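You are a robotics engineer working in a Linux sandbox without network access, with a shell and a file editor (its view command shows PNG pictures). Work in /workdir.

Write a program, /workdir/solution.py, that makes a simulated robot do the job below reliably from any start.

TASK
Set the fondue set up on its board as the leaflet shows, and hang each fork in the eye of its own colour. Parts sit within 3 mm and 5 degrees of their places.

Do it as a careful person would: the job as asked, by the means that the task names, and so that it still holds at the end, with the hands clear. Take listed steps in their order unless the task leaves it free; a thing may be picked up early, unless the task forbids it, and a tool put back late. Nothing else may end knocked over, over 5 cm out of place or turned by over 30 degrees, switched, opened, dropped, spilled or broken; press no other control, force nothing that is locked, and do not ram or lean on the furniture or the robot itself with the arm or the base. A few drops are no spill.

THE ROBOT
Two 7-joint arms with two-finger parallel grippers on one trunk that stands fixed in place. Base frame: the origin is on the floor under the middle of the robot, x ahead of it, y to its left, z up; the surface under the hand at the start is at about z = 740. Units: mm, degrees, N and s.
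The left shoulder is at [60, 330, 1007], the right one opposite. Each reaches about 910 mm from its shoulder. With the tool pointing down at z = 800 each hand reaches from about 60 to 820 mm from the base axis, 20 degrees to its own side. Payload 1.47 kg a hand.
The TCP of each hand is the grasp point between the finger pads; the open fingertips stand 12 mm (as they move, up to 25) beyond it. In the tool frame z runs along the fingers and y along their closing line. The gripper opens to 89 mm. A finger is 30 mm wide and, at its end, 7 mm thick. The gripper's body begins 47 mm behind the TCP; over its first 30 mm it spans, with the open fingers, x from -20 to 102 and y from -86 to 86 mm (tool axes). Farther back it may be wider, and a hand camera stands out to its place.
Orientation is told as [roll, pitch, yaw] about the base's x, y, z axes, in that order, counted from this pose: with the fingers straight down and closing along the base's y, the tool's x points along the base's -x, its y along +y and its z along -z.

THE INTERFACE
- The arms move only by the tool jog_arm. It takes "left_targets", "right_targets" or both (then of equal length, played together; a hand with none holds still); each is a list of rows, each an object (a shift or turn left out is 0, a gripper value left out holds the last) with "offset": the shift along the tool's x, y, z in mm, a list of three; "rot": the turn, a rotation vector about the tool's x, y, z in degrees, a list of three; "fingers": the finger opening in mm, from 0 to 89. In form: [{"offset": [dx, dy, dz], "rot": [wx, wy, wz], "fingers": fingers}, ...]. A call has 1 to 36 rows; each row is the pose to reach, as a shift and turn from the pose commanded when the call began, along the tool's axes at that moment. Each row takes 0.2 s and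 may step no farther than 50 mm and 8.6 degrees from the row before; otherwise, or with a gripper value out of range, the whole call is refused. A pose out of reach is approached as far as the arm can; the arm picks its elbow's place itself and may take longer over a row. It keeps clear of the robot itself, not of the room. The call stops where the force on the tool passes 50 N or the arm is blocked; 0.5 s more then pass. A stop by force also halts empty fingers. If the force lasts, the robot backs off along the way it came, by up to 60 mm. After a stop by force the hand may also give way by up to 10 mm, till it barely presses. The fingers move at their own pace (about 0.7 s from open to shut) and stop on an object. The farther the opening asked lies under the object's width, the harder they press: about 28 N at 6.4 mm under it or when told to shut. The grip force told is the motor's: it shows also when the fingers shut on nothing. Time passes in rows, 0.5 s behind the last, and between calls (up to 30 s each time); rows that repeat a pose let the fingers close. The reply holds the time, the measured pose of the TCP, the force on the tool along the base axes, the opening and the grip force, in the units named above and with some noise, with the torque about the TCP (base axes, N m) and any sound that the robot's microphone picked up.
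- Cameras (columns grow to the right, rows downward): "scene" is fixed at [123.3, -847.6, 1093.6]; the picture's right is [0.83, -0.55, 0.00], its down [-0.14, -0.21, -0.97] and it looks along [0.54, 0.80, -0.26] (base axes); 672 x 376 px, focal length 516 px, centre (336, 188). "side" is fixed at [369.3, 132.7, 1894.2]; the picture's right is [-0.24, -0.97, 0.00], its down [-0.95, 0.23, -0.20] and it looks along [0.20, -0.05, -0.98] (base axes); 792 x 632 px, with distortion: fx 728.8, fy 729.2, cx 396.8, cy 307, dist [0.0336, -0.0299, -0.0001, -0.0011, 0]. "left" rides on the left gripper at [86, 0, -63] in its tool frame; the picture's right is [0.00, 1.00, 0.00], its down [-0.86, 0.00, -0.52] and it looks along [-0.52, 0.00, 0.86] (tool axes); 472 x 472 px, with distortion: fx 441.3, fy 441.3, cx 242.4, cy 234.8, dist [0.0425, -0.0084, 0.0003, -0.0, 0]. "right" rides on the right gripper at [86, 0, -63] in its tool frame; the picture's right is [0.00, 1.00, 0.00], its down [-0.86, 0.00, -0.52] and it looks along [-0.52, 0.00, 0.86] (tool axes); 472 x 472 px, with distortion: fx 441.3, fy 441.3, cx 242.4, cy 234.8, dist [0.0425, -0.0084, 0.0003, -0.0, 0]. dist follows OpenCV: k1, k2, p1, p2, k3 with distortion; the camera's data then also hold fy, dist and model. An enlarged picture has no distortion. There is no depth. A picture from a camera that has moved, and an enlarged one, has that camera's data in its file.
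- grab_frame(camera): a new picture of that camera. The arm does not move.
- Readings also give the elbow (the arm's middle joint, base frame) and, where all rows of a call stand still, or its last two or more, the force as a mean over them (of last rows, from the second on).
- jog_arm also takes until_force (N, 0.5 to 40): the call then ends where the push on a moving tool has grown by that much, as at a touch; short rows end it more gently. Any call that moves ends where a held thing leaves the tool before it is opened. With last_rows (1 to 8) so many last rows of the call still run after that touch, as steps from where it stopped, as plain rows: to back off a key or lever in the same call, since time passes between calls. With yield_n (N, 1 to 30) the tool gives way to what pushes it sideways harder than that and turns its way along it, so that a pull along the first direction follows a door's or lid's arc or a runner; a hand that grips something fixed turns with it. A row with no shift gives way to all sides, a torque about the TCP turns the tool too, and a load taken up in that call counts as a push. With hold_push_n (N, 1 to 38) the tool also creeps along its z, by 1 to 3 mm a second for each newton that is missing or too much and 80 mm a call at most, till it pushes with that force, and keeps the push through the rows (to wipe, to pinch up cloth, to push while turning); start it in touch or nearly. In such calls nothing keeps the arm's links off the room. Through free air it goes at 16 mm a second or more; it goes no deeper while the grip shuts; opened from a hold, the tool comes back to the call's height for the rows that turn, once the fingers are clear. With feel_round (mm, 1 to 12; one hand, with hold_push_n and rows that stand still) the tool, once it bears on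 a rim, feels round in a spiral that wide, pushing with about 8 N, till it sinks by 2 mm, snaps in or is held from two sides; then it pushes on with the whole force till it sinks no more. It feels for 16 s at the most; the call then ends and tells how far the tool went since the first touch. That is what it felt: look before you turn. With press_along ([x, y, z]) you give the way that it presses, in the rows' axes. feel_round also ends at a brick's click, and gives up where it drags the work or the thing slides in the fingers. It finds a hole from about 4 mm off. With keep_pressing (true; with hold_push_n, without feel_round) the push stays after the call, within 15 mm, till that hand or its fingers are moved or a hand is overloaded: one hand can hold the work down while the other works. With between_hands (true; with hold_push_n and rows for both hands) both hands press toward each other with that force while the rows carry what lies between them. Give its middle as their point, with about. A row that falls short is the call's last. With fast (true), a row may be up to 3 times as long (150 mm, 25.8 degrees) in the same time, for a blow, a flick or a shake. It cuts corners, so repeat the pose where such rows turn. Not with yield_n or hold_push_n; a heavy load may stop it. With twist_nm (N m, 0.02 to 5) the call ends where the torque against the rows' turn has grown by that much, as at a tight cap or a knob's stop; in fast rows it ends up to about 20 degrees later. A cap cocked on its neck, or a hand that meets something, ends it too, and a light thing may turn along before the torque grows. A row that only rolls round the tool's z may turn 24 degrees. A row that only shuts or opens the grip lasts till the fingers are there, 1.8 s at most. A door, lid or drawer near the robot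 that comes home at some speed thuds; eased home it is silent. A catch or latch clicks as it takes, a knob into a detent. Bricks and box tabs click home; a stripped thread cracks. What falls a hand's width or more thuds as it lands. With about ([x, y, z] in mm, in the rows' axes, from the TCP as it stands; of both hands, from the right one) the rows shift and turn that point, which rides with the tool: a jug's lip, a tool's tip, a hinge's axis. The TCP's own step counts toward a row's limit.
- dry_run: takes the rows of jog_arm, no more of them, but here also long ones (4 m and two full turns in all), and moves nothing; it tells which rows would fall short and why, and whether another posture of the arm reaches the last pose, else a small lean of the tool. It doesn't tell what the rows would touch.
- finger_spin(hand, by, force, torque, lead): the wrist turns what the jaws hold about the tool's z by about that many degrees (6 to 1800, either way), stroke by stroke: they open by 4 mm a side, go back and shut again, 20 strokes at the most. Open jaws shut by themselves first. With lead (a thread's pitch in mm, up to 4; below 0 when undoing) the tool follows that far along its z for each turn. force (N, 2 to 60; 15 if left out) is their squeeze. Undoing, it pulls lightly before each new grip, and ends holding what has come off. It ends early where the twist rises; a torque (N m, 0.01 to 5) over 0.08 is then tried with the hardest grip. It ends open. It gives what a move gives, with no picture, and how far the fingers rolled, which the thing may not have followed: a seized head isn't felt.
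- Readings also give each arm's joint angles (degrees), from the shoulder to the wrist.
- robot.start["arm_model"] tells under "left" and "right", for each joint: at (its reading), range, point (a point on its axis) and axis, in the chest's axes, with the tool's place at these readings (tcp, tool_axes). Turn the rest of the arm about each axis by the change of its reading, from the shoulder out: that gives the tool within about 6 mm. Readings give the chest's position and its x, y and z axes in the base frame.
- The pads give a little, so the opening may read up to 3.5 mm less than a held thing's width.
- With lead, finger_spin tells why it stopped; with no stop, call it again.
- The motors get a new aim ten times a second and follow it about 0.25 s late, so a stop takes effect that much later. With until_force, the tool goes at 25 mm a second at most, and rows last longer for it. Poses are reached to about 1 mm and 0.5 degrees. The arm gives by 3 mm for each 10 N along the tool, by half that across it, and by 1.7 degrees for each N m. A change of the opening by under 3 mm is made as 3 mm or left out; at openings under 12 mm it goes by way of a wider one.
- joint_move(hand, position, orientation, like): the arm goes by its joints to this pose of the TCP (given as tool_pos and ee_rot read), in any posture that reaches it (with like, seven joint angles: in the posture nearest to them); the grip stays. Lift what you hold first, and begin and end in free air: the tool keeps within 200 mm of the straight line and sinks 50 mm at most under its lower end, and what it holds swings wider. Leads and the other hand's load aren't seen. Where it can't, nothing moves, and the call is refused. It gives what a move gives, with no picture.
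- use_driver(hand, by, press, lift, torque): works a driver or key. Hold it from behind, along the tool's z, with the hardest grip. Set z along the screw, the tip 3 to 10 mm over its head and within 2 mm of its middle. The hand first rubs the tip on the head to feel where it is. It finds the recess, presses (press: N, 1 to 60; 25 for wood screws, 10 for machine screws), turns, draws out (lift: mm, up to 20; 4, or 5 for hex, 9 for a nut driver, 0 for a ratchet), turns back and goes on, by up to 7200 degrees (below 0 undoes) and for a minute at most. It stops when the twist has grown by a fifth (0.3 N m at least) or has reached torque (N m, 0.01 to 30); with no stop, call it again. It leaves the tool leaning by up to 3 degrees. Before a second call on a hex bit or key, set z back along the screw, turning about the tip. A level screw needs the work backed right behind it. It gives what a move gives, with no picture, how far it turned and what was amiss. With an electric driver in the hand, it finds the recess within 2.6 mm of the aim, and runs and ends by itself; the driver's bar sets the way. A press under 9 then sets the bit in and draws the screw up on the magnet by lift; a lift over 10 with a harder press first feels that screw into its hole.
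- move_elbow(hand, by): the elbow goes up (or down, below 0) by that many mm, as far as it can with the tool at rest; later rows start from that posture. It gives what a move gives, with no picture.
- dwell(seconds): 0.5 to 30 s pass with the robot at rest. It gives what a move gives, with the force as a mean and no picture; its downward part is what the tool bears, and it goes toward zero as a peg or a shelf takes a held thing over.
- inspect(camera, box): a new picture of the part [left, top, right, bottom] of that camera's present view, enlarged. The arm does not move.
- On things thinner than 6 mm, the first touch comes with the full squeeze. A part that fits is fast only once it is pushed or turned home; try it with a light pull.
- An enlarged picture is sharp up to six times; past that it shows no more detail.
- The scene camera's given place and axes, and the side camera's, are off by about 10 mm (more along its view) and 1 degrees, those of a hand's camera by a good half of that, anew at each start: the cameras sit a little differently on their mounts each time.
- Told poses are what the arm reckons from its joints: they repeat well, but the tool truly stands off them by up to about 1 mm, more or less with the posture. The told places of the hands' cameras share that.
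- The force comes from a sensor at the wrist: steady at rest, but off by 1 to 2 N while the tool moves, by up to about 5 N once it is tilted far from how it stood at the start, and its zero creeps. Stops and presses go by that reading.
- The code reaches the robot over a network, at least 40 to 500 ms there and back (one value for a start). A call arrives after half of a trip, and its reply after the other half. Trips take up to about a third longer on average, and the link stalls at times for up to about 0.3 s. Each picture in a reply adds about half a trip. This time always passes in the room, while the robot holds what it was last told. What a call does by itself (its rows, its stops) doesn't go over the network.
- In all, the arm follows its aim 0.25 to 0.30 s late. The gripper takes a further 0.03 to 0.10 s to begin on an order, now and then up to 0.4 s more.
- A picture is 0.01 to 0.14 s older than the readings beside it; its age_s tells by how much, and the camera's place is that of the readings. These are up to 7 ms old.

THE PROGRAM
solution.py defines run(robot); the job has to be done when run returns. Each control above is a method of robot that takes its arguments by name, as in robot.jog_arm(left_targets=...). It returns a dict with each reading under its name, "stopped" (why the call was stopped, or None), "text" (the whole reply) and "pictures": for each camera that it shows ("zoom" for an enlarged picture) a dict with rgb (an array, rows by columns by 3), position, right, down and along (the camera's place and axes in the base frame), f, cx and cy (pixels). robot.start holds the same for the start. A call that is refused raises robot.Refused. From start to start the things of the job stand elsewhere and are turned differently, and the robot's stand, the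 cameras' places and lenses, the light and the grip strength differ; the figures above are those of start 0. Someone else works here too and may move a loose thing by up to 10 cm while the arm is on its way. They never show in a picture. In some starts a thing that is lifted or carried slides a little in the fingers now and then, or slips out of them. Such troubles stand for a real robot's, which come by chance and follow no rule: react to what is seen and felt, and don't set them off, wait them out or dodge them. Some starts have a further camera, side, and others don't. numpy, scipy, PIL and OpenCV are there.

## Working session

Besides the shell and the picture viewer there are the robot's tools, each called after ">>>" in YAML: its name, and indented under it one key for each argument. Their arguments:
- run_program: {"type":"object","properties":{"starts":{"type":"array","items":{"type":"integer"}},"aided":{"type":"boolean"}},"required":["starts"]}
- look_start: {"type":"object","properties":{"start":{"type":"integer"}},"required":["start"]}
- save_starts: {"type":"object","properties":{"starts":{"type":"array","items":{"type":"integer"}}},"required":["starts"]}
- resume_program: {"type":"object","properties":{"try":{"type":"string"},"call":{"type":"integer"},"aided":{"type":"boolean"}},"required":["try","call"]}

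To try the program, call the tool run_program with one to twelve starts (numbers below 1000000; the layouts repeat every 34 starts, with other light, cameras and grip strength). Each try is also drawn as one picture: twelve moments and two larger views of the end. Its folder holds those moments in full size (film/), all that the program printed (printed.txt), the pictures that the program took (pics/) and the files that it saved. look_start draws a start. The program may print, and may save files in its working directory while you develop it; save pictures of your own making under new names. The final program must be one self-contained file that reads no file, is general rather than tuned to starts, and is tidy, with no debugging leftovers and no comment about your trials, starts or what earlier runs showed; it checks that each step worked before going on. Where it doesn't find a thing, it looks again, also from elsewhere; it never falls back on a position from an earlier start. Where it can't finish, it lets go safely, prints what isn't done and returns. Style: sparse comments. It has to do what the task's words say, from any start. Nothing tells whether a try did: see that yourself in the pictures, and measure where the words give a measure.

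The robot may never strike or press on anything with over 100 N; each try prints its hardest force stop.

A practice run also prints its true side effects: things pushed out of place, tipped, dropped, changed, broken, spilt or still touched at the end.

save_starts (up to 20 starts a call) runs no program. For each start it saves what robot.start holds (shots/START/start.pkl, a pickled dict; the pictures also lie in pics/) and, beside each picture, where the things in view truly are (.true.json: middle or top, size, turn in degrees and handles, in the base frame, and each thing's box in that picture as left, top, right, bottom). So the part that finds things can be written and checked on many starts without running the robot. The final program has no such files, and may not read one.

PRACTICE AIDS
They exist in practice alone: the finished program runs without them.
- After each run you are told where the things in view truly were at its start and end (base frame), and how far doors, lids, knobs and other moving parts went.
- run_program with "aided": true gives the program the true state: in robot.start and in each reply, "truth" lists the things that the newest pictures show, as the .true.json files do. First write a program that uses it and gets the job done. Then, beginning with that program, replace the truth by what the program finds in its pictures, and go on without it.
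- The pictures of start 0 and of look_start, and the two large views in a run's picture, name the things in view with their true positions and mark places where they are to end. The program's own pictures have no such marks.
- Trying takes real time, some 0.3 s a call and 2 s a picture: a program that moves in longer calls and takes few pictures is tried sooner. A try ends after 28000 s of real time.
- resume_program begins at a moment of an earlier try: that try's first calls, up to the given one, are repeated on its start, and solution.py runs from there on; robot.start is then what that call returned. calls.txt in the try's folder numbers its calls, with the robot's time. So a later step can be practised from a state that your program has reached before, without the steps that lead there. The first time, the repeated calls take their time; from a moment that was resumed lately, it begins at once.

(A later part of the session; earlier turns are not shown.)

```bash
cd /workdir && sed -n 340,680p src/f_job.py; cat dev/hook.py
```

```text
    def settle(self, thing, pose, board):
        """Records that the thing sits in its place, if this pose is near enough to that."""
        distance, angle = apart(turned_like(board @ thing.place, pose, thing.kind.period), pose)
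        if distance < 2.6 and angle < (2.5 if thing.placings < 3 else 4):
            thing.sits = inverse(board) @ pose
        return thing.sits is not None


def alike(a, b, centre, distance, angle):
    """Whether two poses have nearly the same axis, and the same point at this height on it."""
    relative = inverse(a @ shift(z=centre)) @ b @ shift(z=centre)
    return length(relative[:3, 3]) < distance and lean_of(relative) < angle


def swung(view, kind, pose, merit):
    """The best fit of a held rod that has swung between the pads; the pose has its upper end about right."""
    end = frame(kind.axis(pose, 2)[1], view.tool[:3, :3])
    poses = swings(end, pose, np.outer(np.arange(-18, 18, 0.5), (0, 0, 0, 0, 1, 0)))
    return refine([view], kind.shape, max(poses, key=merit), (3, 1, 3, 0.4, 2, 0.4), end)


def turned_like(place, pose, period):
    """The place, in that one of its equal turns that is nearest to the pose."""
    swing = yaw_of(pose) - yaw_of(place)
    return place @ turn("z", swing - wrap(swing, period) if period else swing)


def carry_way(start, goal, radius, obstacles, brink):
    """A point to go by, and the least height at which a disc passes over everything."""
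    widened, ways = np.array(obstacles) + (0, 0, 0, 0, 0, radius, 0, 0), []
    for back in (0, 70, 140):
        via = (start + goal)[:3, 3] / 2
        via[0] = max(via[0] - back, brink + 100)
        line = np.vstack([segment(start[:3, 3], via, 12), segment(via, goal[:3, 3], 12)])
        heights = np.arange(start[2, 3] + 50, TABLE + 330, 10)
        gaps = [room_gaps(np.c_[line[:, :2], np.full(len(line), z)], 0, widened).min() for z in heights]
        height = next((z for z, gap in zip(heights, gaps) if gap > 25), heights[-1])
        ways.append((height + back / 3, via, height))
    return min(ways, key=lambda way: way[0])[1:]


class Job(Room):
    """Puts the things in their places."""

    def pick_keys(self, thing, grip):
        tool = thing.pose @ grip.pose
        return [thing.kind.viewpoint(thing.pose, tool), tool @ shift(z=-LOOK_BACK), tool]

    def leave_keys(self, thing, goal, tool):
        return [tool, tool @ shift(z=-45), thing.kind.viewpoint(goal, tool)]

    def usable(self, thing, grips):
        """(cost, hand, grip) for the grips that keep the fingers off the table; what has failed costs more."""
        return [(grip.cost + 3 * (hand in self.parked)
                 + sum(5 + 15 * (failed is grip) for other, failed in thing.misses if other is hand), hand, grip)
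                for hand in self.hands for grip in grips if grip.clears(thing.pose)]

    def plan_direct(self, thing):
        if not lies(thing.pose):
            return self.plan_carry(thing, self.board @ thing.place, thing.kind.period, thing.kind.grips)
        return self.plan_lift(thing) if thing.kind.rod else None

    def plan_carry(self, thing, goal, period, grips):
        """One of the grips, and a way to the goal; this may be turned about the vertical by whole periods."""
        kind, start, obstacles = thing.kind, thing.pose, self.obstacles(but=thing)
        hang, sweep = kind.depth(start), max(kind.sweep, lies(start) * np.abs(kind.extent).max())
        via, height = carry_way(shift(z=-hang) @ start, goal, sweep, obstacles, self.brink)
        top = max(height + max(hang, kind.depth(goal)), goal[2, 3] + 90 + hang / 2)
        height, options = height + hang, []

        def posed(at, z, spin):
            return frame((*at, z), (turn("z", yaw_of(start) + spin - yaw_of(goal)) @ goal)[:3, :3])

        for cost, hand, grip in self.usable(thing, grips):
            tool, natural = start @ grip.pose, hand.bearing(goal) - hand.bearing(start)
            swing = abs(wrap(yaw_of(tool) + 180 - hand.bearing(tool)))
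            if (swing > 100 and lean_of(tool) < 165 and lean_of(start) < 5) or not grip.clears(goal):
                continue
            first, pick = wrap(yaw_of(goal) - yaw_of(start), period) if period else natural, self.pick_keys(thing, grip)
            for spin in [first + n * (period or 30) for n in range(-2, 3) if abs(first + n * period) < 280]:
                end = posed(goal[:2, 3], goal[2, 3], spin)
                way = [at_height(start, height), posed(via[:2], top, spin / 2), at_height(end, top)]
                keys = pick + [pose @ grip.pose for pose in way] + self.leave_keys(thing, end, end @ grip.pose)
                options.append((cost + 0.04 * swing + 0.03 * abs(spin - natural), hand, (grip, way, end), keys))
        return choose(options, [2, 3, 2, 5, 5, 4, 2, 2], grips[0].opening, obstacles)

    def plan_lift(self, thing):
        """A grip on a lying rod, for a hand that can also stand it in its place."""
        grips, options = thing.kind.rod.end_grips, []
        for (cost, hand, grip), outwards in itertools.product(self.usable(thing, grips), (0, -70, 90)):
            raised = shift(*spot(hand.bearing(thing.pose), outwards), 170) @ thing.pose
            way = [shift(z=50) @ thing.pose, raised]
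            keys = self.pick_keys(thing, grip) + [pose @ grip.pose for pose in way]
            risk = max(0, self.brink + 90 - raised[0, 3]) / 5 + abs(outwards) / 40
            options.append((cost + risk, hand, (grip, way, None), keys))
        while options:
            plan = choose(options, [2, 3, 2, 4], grips[0].opening, self.obstacles(but=thing))
            if plan is None or self.plan_stand(plan.hand, thing, plan.choice[0]):
                return plan
            options = [option for option in options if option[1] is not plan.hand]
        return None

    def plan_stand(self, hand, thing, grip):
        """A side from which to bring the thing, upright, over its place."""
        place, obstacles, options = self.board @ thing.place, self.obstacles(but=thing), []
        for swing in range(-105, 106, 15):
            goal = standing(*place[:3, 3], hand.bearing(place) + swing + 180)
            above = shift(z=thing.kind.engage + 10) @ goal
            before = above @ shift(120, 0, 30)
            tips = segment(*[apply(pose, [(0, 0, thing.kind.extent[0])])[0] for pose in (before, above)], 20)
            if room_gaps(tips, 0, obstacles).min() > 8:
                keys = [before @ grip.pose, above @ grip.pose] + self.leave_keys(thing, goal, goal @ grip.pose)
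                options.append((0.1 * abs(swing), hand, None, keys))
        return choose(options, [3, 5, 2, 2], grip.opening, obstacles)

    def free_spots(self, thing, lean):
        """Some poses on the table, with this lean, that are clear of everything; the handiest come first."""
        kind, obstacles, spots = thing.kind, self.obstacles(but=thing), []
        for x, y in itertools.product(range(400, 700, 30), range(-540, 541, 30)):
            goal = shift(x, y, TABLE + kind.depth(turn("y", lean))) @ turn("y", -lean)
            free = room_gaps(kind.axis(goal, 8) * (1, 1, 0), kind.sweep, obstacles).min()
            if free > (40 if lean else 25) and x > self.brink + 100:
                spots.append((np.hypot(x - 530, abs(y) - 330) + 0.3 * offset(goal, thing.pose), goal))
        return [goal for _, goal in sorted(spots, key=lambda entry: entry[0])[:32:4]]

    def plan_stopover(self, thing):
        """A way to a spot from which the thing can go on. A tipped part is righted as far as a hand can turn it."""
        kind, start, lean = thing.kind, thing.pose, lean_of(thing.pose)
        families, stages = [kind.grips], [(0, 0, 0)]
        if kind.rod and (kind.hangs or lean > 8):
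            families, stages = kind.lying_grips, [(90, 360, roll) for roll in (0, 45, -45, 90, -90)[:1 + 4 * (lean < 70)]]
        elif lies(start):
            families = kind.lying_grips
            stages = [(to, 90, 0) for to in (0, 20, 40, 90) if 45 < lean - to < 112] + [(lean, 360, 0)]
        for to, period, roll in stages:
            thing.pose = start @ turn("z", roll)
            for goal in self.free_spots(thing, to):
                plans = [self.plan_carry(thing, goal, period, grips) for grips in families]
                plan = max(filter(None, plans), key=lambda plan: plan.score, default=None)
                if plan and ((to and not kind.rod) or self.plan_direct(replace(thing, pose=plan.choice[2], misses=[]))):
                    return plan
        raise Setback("no hand can take it to its place")

    def pick(self, plan, thing):
        """Takes the thing; gives its pose in the tool's frame."""
        hand, grip, planned = plan.hand, plan.choice[0], thing.pose
        thing.misses.append((hand, grip))
        self.go(plan)
        hand.width = grip.width
        hand.fingers(grip.opening)
        for step, span in enumerate((12, 5)):
            hand.move(self.pick_keys(thing, grip)[step])
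            self.confirm(hand.look(), thing, span)
        if offset(thing.pose, planned) > 9:
            raise Setback("it has been moved")
        tool = thing.pose @ grip.pose
        hand.move(tool @ shift(z=-42))
        if hand.feel(tool, 5, 4) and apart(hand.pose, tool)[0] > 6:
            raise Setback(f"the fingers met something {apart(hand.pose, tool)[0]:.0f} mm short of it")
        hand.fingers(0)
        if not hand.holds:
            raise Setback(f"the fingers closed to {hand.gap:.0f} mm")
        thing.misses.pop()
        held = inverse(hand.pose) @ thing.pose
        return shift(y=inverse(grip.pose)[1, 3] - held[1, 3]) @ held

    def measure_held(self, view, kind, held):
        """Where the held thing is; it may have slid between the pads."""
        shape, pads = kind.shape.bare, view.tool @ shift(z=16)
        span, spread = (2, 1.5, 2, 0, 0, 0), np.array([1, 1, 1, 0.4, 1.2, 0.4])
        if kind.period:  # pinched at its rim, it droops and swings
            span, spread = (0, 0, 2, 4, 0, 6), np.array([0.5, 1, 1, 2.5, 1.2, 3])
        firm = track(view, shape, view.tool @ held, span, spread, pads, lever=50).pose
        spread = np.maximum(spread, (3, 0, 3, 0, 3, 0))
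        slid = track(view, shape, firm, (13, 0, 13, 0, 14, 0), spread, pads, lever=50).pose
        if kind.rod:
            slid = swung(view, kind, slid, lambda pose: view.evidence(shape, pose))
        doubt = 0.07 * len(view.outline(shape, firm)[0])
        return slid if view.evidence(shape, slid) > view.evidence(shape, firm) + doubt else firm

    def measure_fork(self, view, kind, held):
        """The handle's end shows where a held fork is, but only an enlarged picture of the rest how it leans."""
        pads, spread = view.tool @ shift(z=16), (3, 1, 3, 0.4, 1, 0.4)
        squared = held @ turn("z", yaw_of(inverse(held)))  # two flats of the handle lie on the pads
        pose = track(view, FORK_END, view.tool @ squared, (13, 0, 13, 0, 0, 0), spread, pads).pose
        ends = view.project(kind.axis(pose, 2))
        half = np.ptp(ends, axis=0).max() / 2 + 52
        middle = np.clip(ends.mean(0) - (0, 8), half, view.size - half)
        close = view.hand.look(np.r_[middle - half, middle + half].astype(int).tolist())
        pose = track(close, FORK_END, pose, (1, 0.5, 1, 0, 0, 0), spread, pads).pose
        ray, merit = unit(kind.axis(pose, 2)[1] - close.camera[:3, 3]), partial(close.evidence, FORK_BODY, step=0.35, par=0.1)
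        fits = [swung(close, kind, shift(*depth * ray) @ pose, merit) for depth in range(-9, 10, 3)]
        pose = max(fits, key=lambda fit: close.evidence(kind.shape, fit) + merit(fit))
        if merit(pose) < 32 or judge(close, FORK_END, pose).edges < 0.3:
            raise Setback("it cannot be made out between the pads")
        return close, pose

    def sight(self, hand, thing, held, board=None):
        """Measures the held thing, in the tool's frame, and the board with one look."""
        kind, view = thing.kind, hand.look()
        close, pose = self.measure_fork(view, kind, held) if kind.hangs else (view, self.measure_held(view, kind, held))
        seen = inverse(view.tool) @ pose
        others = [(kind.shape, pose)]
        if board is None:
            return seen, self.measure_board(view, others)
        span, spread = level(BOARD, 2 * kind.hangs, 0), level(BOARD, 0.5, 0.1)
        return seen, track(close, BOARD_EDGES, board, span, spread, close.middle, others + self.placed(board)).pose

    def lower(self, hand, kind, tool):
        """Goes down until the thing bears, and past a catch; gives how far above the tool's pose it ends."""
        for force in (kind.weight + 3, kind.weight + 8):
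            stages = [(kind.engage - 25, 1.5), (8, 5)] * (kind.engage > 40) + [(-5 - force, 1.5)]
            if not any(hand.feel(shift(z=height) @ tool, force, pace)
                       for height, pace in stages if tool[2, 3] + height < hand.aim[2, 3]):
                self.board_in_doubt = True
                raise Setback("nothing bears it in its place")
            if not hand.holds:
                raise Setback("it slipped out")
            high = hand.pose[2, 3] - tool[2, 3]
            if not 2.2 < high < min(kind.engage + 1, 100):
                break
        return high

    def deliver(self, hand, thing, held):
        """Brings the held thing from above its place into it; gives its pose."""
        kind = thing.kind
        snug = min(max(kind.engage / 2, kind.engage - 7), 15)
        held, board = self.sight(hand, thing, held)
        for attempt in range(3):
            for again in (True, False):
                goal = turned_like(self.weighed(board, kind) @ thing.place, hand.pose @ held, kind.period)
                hand.move(shift(z=kind.engage + 10) @ goal @ inverse(held), pace=25)
                if again:
                    held, board = self.sight(hand, thing, held, board)
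                    hand.aim = hand.pose
            miss = goal @ shift(*spot(120 * attempt, min(attempt, 1)))
            if self.lower(hand, kind, miss @ inverse(held)) <= snug:
                return goal
            hand.move(at_height(hand.aim, (goal @ inverse(held))[2, 3] + kind.engage + 10), pace=15)
        self.board_in_doubt = True
        raise Setback("it does not go in")

    def let_go(self, hand, thing, pose):
        hand.fingers(hand.width + 10)
        hand.move(*self.leave_keys(thing, pose, hand.aim)[1:])

    def transfer(self, thing):
        """One try at bringing a loose thing into its place, or to a spot from which that can be done."""
        kind, direct = thing.kind, self.plan_direct(thing)
        plan = direct or self.plan_stopover(thing)
        hand, (grip, way, end), planned = plan.hand, plan.choice, thing.pose
        held = self.pick(plan, thing)
        origin, thing.pose, lifted = thing.pose, None, None
        way = [origin @ inverse(planned) @ way[0]] + way[1:]
        load = np.c_[kind.axis(held, 7), np.full(7, 14)]
        try:
            hand.move(*[pose @ inverse(held) for pose in way], pace=25)
            if not direct:
                self.set_down(hand, thing, end, held)
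                return self.find(thing, [end])
            if lies(origin):
                lifted = Plan(hand, None, hand.posture)
                self.go(self.plan_stand(hand, thing, grip), load)
            goal = self.deliver(hand, thing, held)
        except Setback:
            if hand.holds:
                clear = max(way[-1][2, 3], TABLE + thing.place[2, 3] + kind.engage + 30) - (hand.aim @ held)[2, 3]
                hand.move(shift(z=max(0, clear)) @ hand.aim, pace=25)
                if lifted:
                    self.go(lifted, load)
                hand.move(*[pose @ inverse(held) for pose in way[-2::-1]], pace=25)
                self.set_down(hand, thing, origin, held)
            raise
        self.let_go(hand, thing, goal)
        thing.placings += 1
        if kind.shape is POT or not self.verify(hand.look(), thing, goal):
            self.find(thing, [goal])

    def set_down(self, hand, thing, pose, held):
        tool = pose @ inverse(held)
        hand.move(shift(z=35) @ tool, pace=25)
        hand.feel(shift(z=-14 - thing.kind.weight) @ tool, thing.kind.weight + 3)
        self.let_go(hand, thing, pose)

    def withdraw(self, hand):
        """Puts down whatever the fingers are shut on, and rises into free air."""
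        if hand.opening == 0:
            if hand.gap > 3:
                hand.feel(at_height(hand.aim, TABLE + 25), 6, 5)
            hand.fingers(hand.gap + 11)
        for back in (0, 50):
            with suppress(Setback):
                pose = hand.aim @ shift(z=-back)
                return hand.move(pose, at_height(pose, max(pose[2, 3], TABLE + 250)), pace=25)

    def fit(self, thing):
        """Brings the thing into its place, with several tries; gives what is amiss, or None."""
        hints, trouble = [], None
        for _ in range(14):
            try:
                if self.board_in_doubt:
                    self.refind_board()
                if self.pose_of(thing) is None:
                    self.find(thing, hints)
                if thing.sits is None:
                    hints, trouble = [thing.pose], "it sits badly"
                    self.transfer(thing)
                if thing.sits is not None:
                    return None
            except Setback as setback:
                trouble, thing.pose = setback, None
                for hand in set(self.hands) - self.parked:
                    hints = [hand.pose] + hints[-1:]
                    self.withdraw(hand)
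        return trouble

    def work(self):
        self.survey()
        for thing in self.things:
            trouble = self.fit(thing)
            if trouble:
                print(f"The {thing.name} is not in place: {trouble}")
                if not thing.kind.hangs:
                    return


def run(robot):
    job = Job(robot)
    try:
        job.work()
    except Setback as setback:
        print("Stopped:", setback)
    for hand in sorted(job.hands, key=lambda hand: hand in job.parked):
        with suppress(Setback):
            job.park(hand)
    undone = [thing.name for thing in job.things if thing.sits is None] if job.things else ["everything"]
    print("Not done: " + ", ".join(undone) if undone else "The fondue set is up.")


# ---- dev logging
import pickle as _pk, time as _time, traceback as _tb
np.set_printoptions(precision=1,suppress=True,linewidth=190)
class _Log:
    def __init__(s, r): s.r=r; s.start=r.start; s.Refused=r.Refused; s.log=[]; s.last=dict(r.start); s.truth=r.start.get('truth') or []; s.tag='survey'; s.n=0; s.hand='left'; s.p0=0; s.f=open('out.txt','w')
    def say(s,*a,loud=False):
        t=' '.join(str(x) for x in a); print('[%d %.0fs]'%(s.n,s.last['time_s']),t,file=s.f,flush=True)
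        if loud: print('[%d]'%s.n,t[:150])
    def __getattr__(s, n):
        def f(**k):
            s.n+=1
            o=getattr(s.r,n)(**k)
            s.last.update({a:b for a,b in o.items() if a not in('pictures','truth')})
            if o.get('truth') is not None: s.truth=o['truth']
            for c,p in (o.get('pictures') or {}).items():
                s.log.append(dict(tag=s.tag,call=s.n,hand=k.get('camera'),pic={a:b for a,b in p.items() if a!='rgb'},read={a:b for a,b in s.last.items() if a not in('pictures','truth','text','arm_model')},truth=o.get('truth'),extra=dict(EXTRA)))
            if o.get('stopped') and 'changed by as much' not in o['stopped']: s.say('   [stopped]',o['stopped'][:75] if 'left the tool' not in o['stopped'] else 'left the tool','moved',(np.array(o[s.hand+'_tool_pos'])-s.p0).round(),'gap',o[s.hand+'_finger_gap'],loud=True)
            t=o.get('text') or ''
            if 'sound' in t or 'hear' in t: s.say('   [sound]',[l for l in t.split('\n') if 'sound' in l or 'hear' in l])
            return o
        return f
EXTRA={}; _R=None; _S=[]; _J=None
_TN={'snuffer':'burner snuffer','pot':'fondue pot'}
def _tp(t):
    c=np.array(t['centre']); z=t['foot_top_z'][0]; n=t['name']
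    if n=='stove ring': return standing(c[0],c[1],c[2]-4,t['yaw'])@shift(0,-9.7)
    if n=='fondue pot': return standing(c[0],c[1],z,t['yaw']-90)@shift(-30)
    if 'fork' in n: return shift(*c) if t['foot_top_z'][1]-z>100 else standing(*c,t['yaw']+90)@shift(-57.5)
    if 'board' in n: return standing(c[0],c[1],z,t['yaw'])@shift(100)
    return standing(c[0],c[1],z,0)
def _err(name,pose):
    n=_TN.get(name,'stove leg' if 'leg' in name else name.replace(' fork',' fondue fork')); T=[_tp(t) for t in _R.truth if t['name']==n]
    if not T or pose is None: return ''
    T=min(T,key=lambda T:offset(T,pose)); return 'err%s'%(pose-T)[:3,3]
_track=track
def track(*a,**k): s=_track(*a,**k); _S.append(s); return s
def _sc(): t=' '.join('%.2f/%.2f'%(s.edges,s.paint) for s in _S[-6:]); _S.clear(); return t
def _wrap(cls,name,after=None,before=None):
    old=getattr(cls,name)
    def f(self,*a,**k):
        if before: before(self,*a,**k)
        try: r=old(self,*a,**k)
        except Setback as e:
            if not hasattr(e,'told'): e.told=1; _R.say('  SETBACK',_R.tag,'in',name+':',str(e)[:45] if 'left the tool' not in str(e) else 'slip',_sc(),loud=True)
            raise
        if after: after(self,r,*a,**k)
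        return r
    setattr(cls,name,f)
def _tag(t,**ex): _R.tag=t; EXTRA.clear(); EXTRA.update(ex,mounts={h.name:(h.mount,h.balance) for h in _J.hands},board=_J.board,leaflet=_J.leaflet,things={t.name:(t.pose,t.sits) for t in _J.things})
def _nm(t): return t.name.replace(' ','_')
_wrap(Room,'calibrate',lambda s,r,h:_R.say('mount',h.name,as_six(h.mount),_err('fondue board',s.board),_sc()),lambda s,h:_tag('board'))
_wrap(Room,'find_board',lambda s,r,v:_R.say('board found',s.board[:3,3],'%.1f'%yaw_of(s.board),_err('fondue board',s.board),_sc()))
_wrap(Room,'survey',lambda s,r:_R.say('brink','[np.float64(%.1f)'%s.brink,'leaflet',s.leaflet[:2,3],'missing',[t.name for t in s.things if t.pose is None],_sc()[:0]))
_wrap(Room,'find',lambda s,r,t,h:_R.say('  found',t.name,_rel(s,t),_err(t.name,s.pose_of(t)),_sc()[:0],loud=t.sits is None),lambda s,t,h:_tag('find '+_nm(t)))
_wrap(Room,'confirm',lambda s,r,v,t,sp:_R.say('  confirm',_sc(),_err(t.name,t.pose)))
_wrap(Room,'verify',lambda s,r,v,t,p:_R.say('  verify',t.name,r,_sc(),t.sits is not None and (t.sits-t.place)[:3,3],_err(t.name,s.pose_of(t)),loud=False))
def _rel(s,t):
    p=s.pose_of(t)
    if p is None: return ''
    return '%s rel %s lean %.1f yaw %.1f'%('sits' if t.sits is not None else 'loose',(inverse(s.board@t.place)@p)[:3,3],lean_of(p),wrap(yaw_of(p)-yaw_of(s.board@t.place),t.kind.period or 360))
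_wrap(Room,'examine',lambda s,r,t,g,e=():(_R.say('  examine',t.name,len(g),t.kind.middle(g[0][0]).round(),r and 'e%.2f p%.2f lean %.0f %s'%(r.seen.edges,r.seen.paint,lean_of(r.seen.pose),_err(t.name,r.seen.pose)),_sc()[:0]),_tag('find '+_nm(t))),lambda s,t,g,e=():_tag('examine '+_nm(t),pose=g[0][0],n_earlier=len(e)))
_wrap(Job,'pick',lambda s,r,p,t:(_R.say('  picked gap',p.hand.gap,'force',_R.last[p.hand.name+'_finger_force']),setattr(_R,'hand',p.hand.name),setattr(_R,'p0',p.hand.pose[:3,3])),lambda s,p,t:(_tag('look '+_nm(t),grip=p.choice[0].pose),_R.say(t.name,p.hand.name,'tilt %.0f margin %.0f'%(180-lean_of(t.pose@p.choice[0].pose),p.margin))))
_wrap(Job,'sight',lambda s,r,h,t,held,b=None:_R.say('  sight',_sc(),'held moved',as_six(inverse(held)@r[0]),'SLID' if length(as_six(inverse(held)@r[0]))>4 else '','board',(r[1]@t.place-s.board@t.place)[:2,3],'%.1f'%wrap(yaw_of(r[1])-yaw_of(s.board)),_err('fondue board',r[1])),lambda s,h,t,held,b=None:_tag(('sight ' if b is None else 'hover ')+_nm(t),held=held))
_wrap(Job,'lower',lambda s,r,h,k,tool:_R.say('  lower' if r<6 else '  lower %s HIGH'%_R.tag,'%.1f'%r,_R.last[h.name+'_contact_force'],loud=r>=6))
_wrap(Job,'let_go',None,lambda s,h,t,p:_tag('after '+_nm(t),pose=p))
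_wrap(Job,'set_down',lambda s,r,h,t,p,held:_R.say('  set down',t.name,p[:3,3],'lean %.0f'%lean_of(p),loud=True))
for _n in ('transfer','deliver','withdraw','refind_board'): _wrap(Job,_n)
PRESET=0; UPTO=99
_fs=fondue_set
def fondue_set(b):
    T=_fs(b)
    for t in T[:PRESET]: t.sits=t.place
    return T[:UPTO]
_id=Room.identify
def _idn(s,v):
    keep=s.things; pre=[t for t in keep if t.sits is not None]
    for t in pre: t.pose=s.board@t.sits
    _id(s,v)
Room.identify=_idn
ALWAYS=False
if ALWAYS:
    _v=Room.verify
    def _vv(s,v,t,p):
        _v(s,v,t,p); t.sits=None; return False
    Room.verify=_vv
_init=Job.__init__
def _i(s,r):
    global _J; _init(s,r); _J=s
Job.__init__=_i
_run=run
def run(robot):
    global _R; _R=_Log(robot)
    try: _run(_R)
    finally:
        import resource; _pk.dump(_R.log,open('log.pkl','wb')); print('rss',resource.getrusage(0).ru_maxrss//1000,'time %.0f'%_R.last['time_s'])
```

```bash
cd /workdir/dev && cat vt.py y18.py y19.py y21.py y5.py y2.py chk.py lg.py; ls ../runs | tail -20
```

```text
import sys,time; sys.path[:0]=['/workdir/dev']
from lg import *
exec(''.join(open('/workdir/src/'+f).read() for f in ('a_base.py','b_arm.py','c_vision.py','d_shapes.py','e_things.py','f_job.py')))
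np.set_printoptions(precision=2,suppress=True,linewidth=190)
class FH:
    def __init__(s,n): s.name=n; s.mount=np.eye(4); s.balance=np.ones(3,np.float32)
def views(run,want=None):
    L=load(run); H={n:FH(n) for n in('left','right')}; V=[]
    for l in L:
        if want and not any(w in l['tag'] for w in want): continue
        h=H[l['hand']]; r=l['read']; h.gap=r[h.name+'_finger_gap']; h.pose=frame(r[h.name+'_tool_pos'])
        v=View(l['pic'],h); v.tag=l['tag']; v.l=l; V.append(v)
    return V,H
FORK={c:fork_shape(c) for c in EYES}
SH={'fondue board':BOARD,'burner bowl':BOWL,'fuel tin':TIN,'burner cover':COVER,'burner snuffer':SNUFFER,'stove leg':LEG,'stove ring':RING,'fondue pot':POT,'splash guard':GUARD,**{c+' fondue fork':FORK[c] for c in EYES}}
NM=dict(bowl='burner bowl',tin='fuel tin',cover='burner cover',snuffer='burner snuffer',leg='stove leg',ring='stove ring',pot='fondue pot',guard='splash guard',**{c:c+' fondue fork' for c in EYES})
LIE=turn('y',-90); OLDFORK=shift(-57.5)@LIE
def tpose(t):
    c=np.array(t['centre']); z=t['foot_top_z'][0]; n=t['name']
    if n=='stove ring': return standing(c[0],c[1],c[2]-4,t['yaw'])@shift(0,-9.7)
    if n=='fondue pot': return standing(c[0],c[1],z,t['yaw']-90)@shift(-30)
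    if 'fork' in n: return standing(*c,t['yaw']+90)@OLDFORK
    if 'board' in n: return standing(c[0],c[1],z,t['yaw'])@shift(100)
    return standing(c[0],c[1],z,0)
def draw(v,shape,pose,sc=1,im=None,col=(255,0,255),others=(),gamma=1):
    if im is None: im=cv2.resize((v.rgb[...,::-1]**gamma*255).astype(np.uint8),None,fx=sc,fy=sc,interpolation=cv2.INTER_CUBIC)
    P=v.outline(shape,pose,others,6)[0]
    for u in (v.project(apply(pose,P))+.5)*sc-.5:
        cv2.circle(im,(int(u[0]*16),int(u[1]*16)),10,col,-1,cv2.LINE_AA,4)
    return im
RUNS=['/workdir/runs/011_start%d'%i for i in (2,3,4,6,8,22)]+['/workdir/runs/009_start30']
def tr(v,name): return [tpose(t) for t in v.l['truth'] if t['name']==name]
def calib(V,H,verbose=False):
    for n,h in H.items():
        S=[v for v in V if v.hand is h and v.tag=='survey']; h.balance=white_balance(S[0])
        B=[v for v in V if v.hand is h and v.tag=='board']+[S[2],S[3]]; T=tr(B[0],'fondue board')[0]
        B=[v for v in B if tr(v,'fondue board') and offset(tr(v,'fondue board')[0],T)<2]
        ss=[track(v,BOARD,T,level(BOARD,18,3,12),(10,10,10,1,1,3)) for v in B]
        keep=[i for i,s in enumerate(ss) if s.share>.3 and s.edges>.35]
        if not keep: continue
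        flat=standing(*ss[keep[0]].pose[:3,3],yaw_of(ss[keep[0]].pose))
        poses=[ss[i].pose for i in keep]
        pose,corr,mis=calibrate([B[i] for i in keep],BOARD,poses,at_height(flat,TABLE)); h.mount=corr
        if verbose: print(n,len(keep),'mount',as_six(corr),'mis %.2f'%mis,'err',as_six(inverse(T@shift(-100))@pose@shift(-100))[[0,1,5]],[(round(float(s.edges),2),round(float(s.share),2)) for s in ss],np.array([judge(B[i],BOARD,pose).edges for i in keep]))
import functools,pickle,os
def ready(r,*want):
    V,H=views(r,want); f='/workdir/dev/cal_%s.pkl'%os.path.basename(r)
    if os.path.exists(f):
        for n,(m,b) in pickle.load(open(f,'rb')).items(): H[n].mount,H[n].balance=m,b
    else:
        V2,H2=views(r,('survey','board')); calib(V2,H2)
        for n in H: H[n].mount,H[n].balance=H2[n].mount,H2[n].balance
        pickle.dump({n:(h.mount,h.balance) for n,h in H.items()},open(f,'wb'))
    return V
def crop(v,shape,pose,size=400,gamma=.7,others=(),pad=1.15):
    P=v.project(apply(pose,v.outline(shape,pose,others,3)[0])); lo,hi=P.min(0),P.max(0); c=(lo+hi)/2; w=(hi-lo).max()*pad+8; sc=size/w
    M=np.array([[sc,0,size/2-sc*c[0]],[0,sc,size/2-sc*c[1]]]); im=cv2.warpAffine((v.rgb[...,::-1]**gamma*255).astype(np.uint8),M,(size,size),flags=cv2.INTER_CUBIC)
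    for u in v.project(apply(pose,v.outline(shape,pose,others,9/sc)[0]))@M[:,:2].T+M[:,2]:
        cv2.circle(im,(int(u[0]*16),int(u[1]*16)),14,(255,0,255) ,-1,cv2.LINE_AA,4)
    return im
def label(im,t): cv2.putText(im,t,(4,14),0,.45,(0,255,255),1,cv2.LINE_AA); return im
def logged(r,*want):
    """views of a run of the real program, with its own calibration"""
    V,H=views(r,want)
    last=load_last(r)
    for n,(m,b) in last['mounts'].items(): H[n].mount,H[n].balance=m,b
    return V
def load_last(r): return pickle.load(open(rundir(r)+'/log.pkl','rb'))[-1]['extra']
def state(v):
    e=v.l['extra']; J=Job.__new__(Job); J.surveyed=True; J.parked=set(); J.board=e['board']; J.leaflet=e['leaflet']; J.things=fondue_set(J.board)
    for t in J.things: t.pose,t.sits=e['things'][t.name]
    return J,{t.name.replace(' ','_'):t for t in J.things}
from y6 import *
ims=[]
for d in pickle.load(open('held.pkl','rb')):
    if 'pot' not in d['tag']: continue
    v=mk(d,'v'); k=TH['pot'].kind; held=d['v']['extra']['held']; P=OLD(v,k,held); e=err(k,P,d['true']); x=d['true']
    print(d['r'],d['v']['call'],d['tag'][:5],d['v']['hand'][0],'tilt %.0f'%(180-lean_of(v.tool)),'side',np.sign(held[1,3]),'gap',v.gap,'moved',as_six(inverse(v.tool@shift(z=16))@P@inverse(held)@shift(z=16)).round(1),'err',(v.tool[:3,:3].T@e[:3]).round(1),'tilt %.0f/%.1f'%(x['tilt'],lean_of(P)),'yaw %.1f'%wrap(x['yaw']-90-yaw_of(P)),'e%.2f'%judge(v,k.shape,P).edges)
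from w1 import *
import copy
f='potviews.pkl'
if not os.path.exists(f):
    D=[]
    for r in sorted(glob.glob('/workdir/runs/01[6-8]*')+glob.glob('/workdir/runs/02[134]*')):
        if not os.path.exists(r+'/log.pkl'): continue
        L=load(r)
        for l in L:
            if l['tag']=='examine pot' and l['extra']['pose'][2,3]>800:
                m,b=l['extra']['mounts'][l['hand']]; D.append(dict(r=r[-11:],mount=m,balance=b,v=l))
    pickle.dump(D,open(f,'wb'))
from w19 import mk
if __name__=='__main__':
  E=[]; ims=[]; rng=np.random.default_rng(1)
  for d in pickle.load(open(f,'rb')):
    v=mk(d,'v'); v.l=d['v']; J,T=state(v); t=T['pot']; place=J.board@t.place; S=POT.bare; J.board_in_doubt=False
    b=J.measure_board(v,[(S,place)]); o=[(J.scene(),b)]
    rest=track(v,S,b@t.place,level(S,4,4),level(S,2,2),others=o).pose
    g=rest@shift(z=48)@nudge(rng.normal(size=6)*(4,4,4,4,4,3))@shift(z=-48)
    t0=time.time(); P=locate([v],S,g,48,0,o); P=refine([v],S,P,(3,3,3,3,3,3),P@shift(z=48),o)
    e=P[:3,3]-rest[:3,3]; ray=unit(rest[:3,3]-v.camera[:3,3]); E.append((*e,e@ray,lean_of(P),wrap(yaw_of(P)-yaw_of(rest))))
    print(d['r'],d['v']['call'],d['v']['hand'][0],'rest rel',(inverse(b@t.place)@rest)[:2,3],'%.1f'%wrap(yaw_of(rest)-yaw_of(b@t.place)),'free',np.array(E[-1]),'e%.2f %.1fs'%(judge(v,S,P,o).edges,time.time()-t0),flush=True)
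    if len(ims)<6: ims.append(crop(v,S,P,470))
  print(np.mean(E,0),np.std(E,0)); cv2.imwrite('m.png',np.vstack([np.hstack(ims[:3]),np.hstack(ims[3:])]))
from y19 import *
D=pickle.load(open(f,'rb')); C=pickle.load(open('potc.pkl','rb')); V=[]
for d,c in zip(D,C):
    v=mk(d,'v'); v.l=d['v']; J,T=state(v); b=J.board; V.append(v); v.o=[(J.scene(),b)]; v.pose=standing(*c,830,yaw_of(b@T['pot'].place))
def model(x):
    R,g,z,r1,z1,r2,z2,rb,zb,xe=x
    xs=np.array([70,88,106,123]); t=(xs-70)/54
    core=[(a,0,z1+(z2-z1)*u) for a,u in zip(xs,t)]; rs=r1+(r2-r1)*(t[1:]+t[:-1])/2
    return dict(bead=Shape(beads=[(R,g,z)]),handle=Shape(walls=[(r,a,b) for r,a,b in zip(rs,core,core[1:])],tubes=[(0,65,60,68)]),
       belly=Shape(rims=[(rb,zb)],tubes=[(0,59.3,21,66),(0,65,62,66)]))
x=np.array([63.9,4.6,66,9.5,58,11.5,58,60,19,124.]); n=len(x); N=len(V)//2; y=np.zeros((N,3))
def pose(i,y): return V[i//2*2].pose@standing(y[i//2,0],y[i//2,1],0,y[i//2,2])
for window in (5,4,3,2,2):
    M=[]
    for i,v in enumerate(V):
        for name,S in model(x).items():
            P=pose(i,y); eye=(inverse(P)@v.camera)[:3,3]; full=replace(S,tubes=[]); pts,tan=full.outline(eye,3)
            rel=inverse(v.camera)@P; seen=apply(rel,pts); keep=~S.hides(pts,eye)&v.shows(seen,v.pixels(seen))
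            if name!='handle': keep&=~((pts[:,0]>0)&(np.abs(pts[:,1])<20))
            M.append((i,name,eye,keep,len(pts),*v.edge_points(rel,pts,tan,window)))
    def res(p,one=None):
        S=model(p[:n]); y=p[n:].reshape(N,3); out=[]
        for i,name,eye,keep,cnt,goal,normal,w in M:
            v=V[i]; pts=replace(S[name],tubes=[]).outline(eye,3)[0]
            if len(pts)!=cnt: pts=np.resize(pts,(cnt,3)); w=w*0
            out.append((((v.project(apply(pose(i,y),pts))-goal)*normal).sum(1)*w)[keep])
        return out
    p=np.r_[x,y.ravel()]
    for it in range(3):
        r=res(p); own=np.concatenate([np.full(len(a),m[0]//2) for a,m in zip(r,M)]); r=np.concatenate(r); Jm=np.zeros((len(r),len(p)))
        for k in range(n): q=p.copy(); q[k]+=.002; Jm[:,k]=(np.concatenate(res(q))-r)/.002
        for k in range(3): q=p.copy(); q[n+k::3]+=.002; Jm[np.arange(len(r)),n+k+3*own]=(np.concatenate(res(q))-r)/.002
        Jm[np.abs(Jm)>50]=0; w=1/(1+(r/(.25*window))**2); p=p-np.linalg.solve(Jm.T@(Jm*w[:,None])+.3*np.eye(len(p)),Jm.T@(w*r))
    x,y=p[:n],p[n:].reshape(N,3); r=res(p)
    print(x,{k:'%.2f'%np.median(np.abs(np.concatenate([a for a,m in zip(r,M) if m[1]==k]))) for k in('bead','handle','belly')},y.mean(0),y.std(0),flush=True)
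pickle.dump([pose(i,y) for i in range(len(V))],open('potp.pkl','wb'))
ims=[]
for i in (0,1,10,11,44,45):
    S=model(x); v=V[i]; P=pose(i,y); S=Shape(beads=S['bead'].beads,walls=S['handle'].walls,rims=S['belly'].rims,tubes=[(0,59.3,21,62)]); ims.append(crop(v,S,P,520))
cv2.imwrite('m.png',np.vstack([np.hstack(ims[:3]),np.hstack(ims[3:])]))
# collect held views of everything but forks, and of forks
from w1 import *
D=[];F=[]
for r in sorted(glob.glob('/workdir/runs/01[4-8]*')+glob.glob('/workdir/runs/02[13-9]*')+glob.glob('/workdir/runs/0[3-9]*')):
    if not os.path.exists(r+'/log.pkl'): continue
    L=load(r)
    if not L or 'mounts' not in L[-1]['extra']: continue
    for i,l in enumerate(L):
        if l['tag'].split()[0] in('sight','hover') and 'held' in l['extra']:
            m,b=l['extra']['mounts'][l['hand']]; n=tname(l['tag'].split()[1].replace('_',' ')); T=[x for x in l['truth'] or [] if x['name']==n]
            d=dict(r=r[-11:],tag=l['tag'],mount=m,balance=b,true=max(T,key=lambda x:x['centre'][2]) if T else None,v=dict(l,truth=None))
            if 'ring' in n or 'pot' in n: D.append(d)
            elif 'fork' in n and 'dist' in l['pic'] and i+1<len(L) and 'dist' not in L[i+1]['pic'] and r[-11:-8]>='021': F.append(dict(d,z=dict(L[i+1],truth=None)))
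pickle.dump(D,open('held.pkl','wb')); pickle.dump(F,open('forks2.pkl','wb')); print(len(D),len(F))
# montage of calls with model overlay: run calls...
from vt import *
r=rundir(sys.argv[1]); calls=eval(sys.argv[2]); cols=int(sys.argv[3]) if len(sys.argv)>3 else 4; sz=int(sys.argv[4]) if len(sys.argv)>4 else 472
V=[v for v in logged(r) if v.l['call'] in calls]; ims=[]
for v in V:
    im=cv2.resize((v.rgb[...,::-1]**.75*255).astype(np.uint8),(sz,sz),interpolation=cv2.INTER_CUBIC)
    if 'held' in v.l['extra']:
        J,T=state(v); t=T[v.tag.split()[1]]; pose=v.tool@v.l['extra']['held']; im=draw(v,t.kind.shape,pose,sz/v.size[0],gamma=.75)
    ims.append(label(im,'%d %s'%(v.l['call'],v.tag)))
while len(ims)%cols: ims.append(0*ims[0])
cv2.imwrite('m.png',np.vstack([np.hstack(ims[i:i+cols]) for i in range(0,len(ims),cols)]))
# reads pasted end-truth? no: summarises out.txt of runs
import sys,glob,re
for r in sorted(glob.glob(sys.argv[1])):
    L=open(r+'/out.txt').read().split('\n')
    print(r[-14:],'slid',sum('SLID' in l for l in L),'setbacks',sum('SETBACK' in l for l in L),'examines',sum('examine' in l for l in L),'verifyF',[l.split('verify ')[1].split(' False')[0] for l in L if 'verify' in l and 'False' in l])
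import pickle,sys,cv2,numpy as np,glob,os
def rundir(r):
    return r if os.path.isdir(str(r)) else glob.glob('/workdir/runs/%03d_*'%int(r))[0]
def load(r):
    d=rundir(r); L=pickle.load(open(d+'/log.pkl','rb')); fs=sorted([f for f in glob.glob(d+'/pics/*.png') if not os.path.basename(f).startswith('000')],key=lambda f:int(os.path.basename(f).split('_')[0]))
    for l,f in zip(L,fs[len(fs)-len(L):]): l['pic']['rgb']=cv2.imread(f)[...,::-1].copy(); l['file']=f
    return L
def mont(ims,nc,fn='/workdir/dev/m.png'):
    h=max(i.shape[0] for i in ims);w=max(i.shape[1] for i in ims)
    ims=[np.pad(i,((0,h-i.shape[0]),(0,w-i.shape[1]),(0,0))) for i in ims]
    while len(ims)%nc: ims.append(ims[0]*0)
    cv2.imwrite(fn,np.vstack([np.hstack(ims[i:i+nc]) for i in range(0,len(ims),nc)]))
if __name__=='__main__':
    L=load(sys.argv[1]); a=sys.argv[2]
    ids=[i for i,l in enumerate(L) if any(t in l['tag'] for t in a[1:].split(','))] if a[0]==':' else eval(a)
    nc=int(sys.argv[3]); sc=float(sys.argv[4]) if len(sys.argv)>4 else 1; ims=[]
    for i in ids:
        im=L[i]['pic']['rgb'][...,::-1].copy()
        if len(sys.argv)>5: im=(255*(im/255.)**float(sys.argv[5])).astype(np.uint8)
        im=cv2.resize(im,None,fx=sc,fy=sc,interpolation=cv2.INTER_AREA if sc<1 else cv2.INTER_CUBIC)
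        cv2.putText(im,'%d %s'%(i,L[i]['tag']),(5,15),0,0.5,(255,0,255),1); ims.append(im)
    mont(ims,nc); print(len(L))
018_start63
018_start64
018_start65
018_start66
019_start58
020_start58
021_start58
022_start58
023_start67
023_start68
023_start69
023_start70
023_start71
023_start72
024_start73
024_start74
024_start75
024_start76
024_start77
024_start78
```

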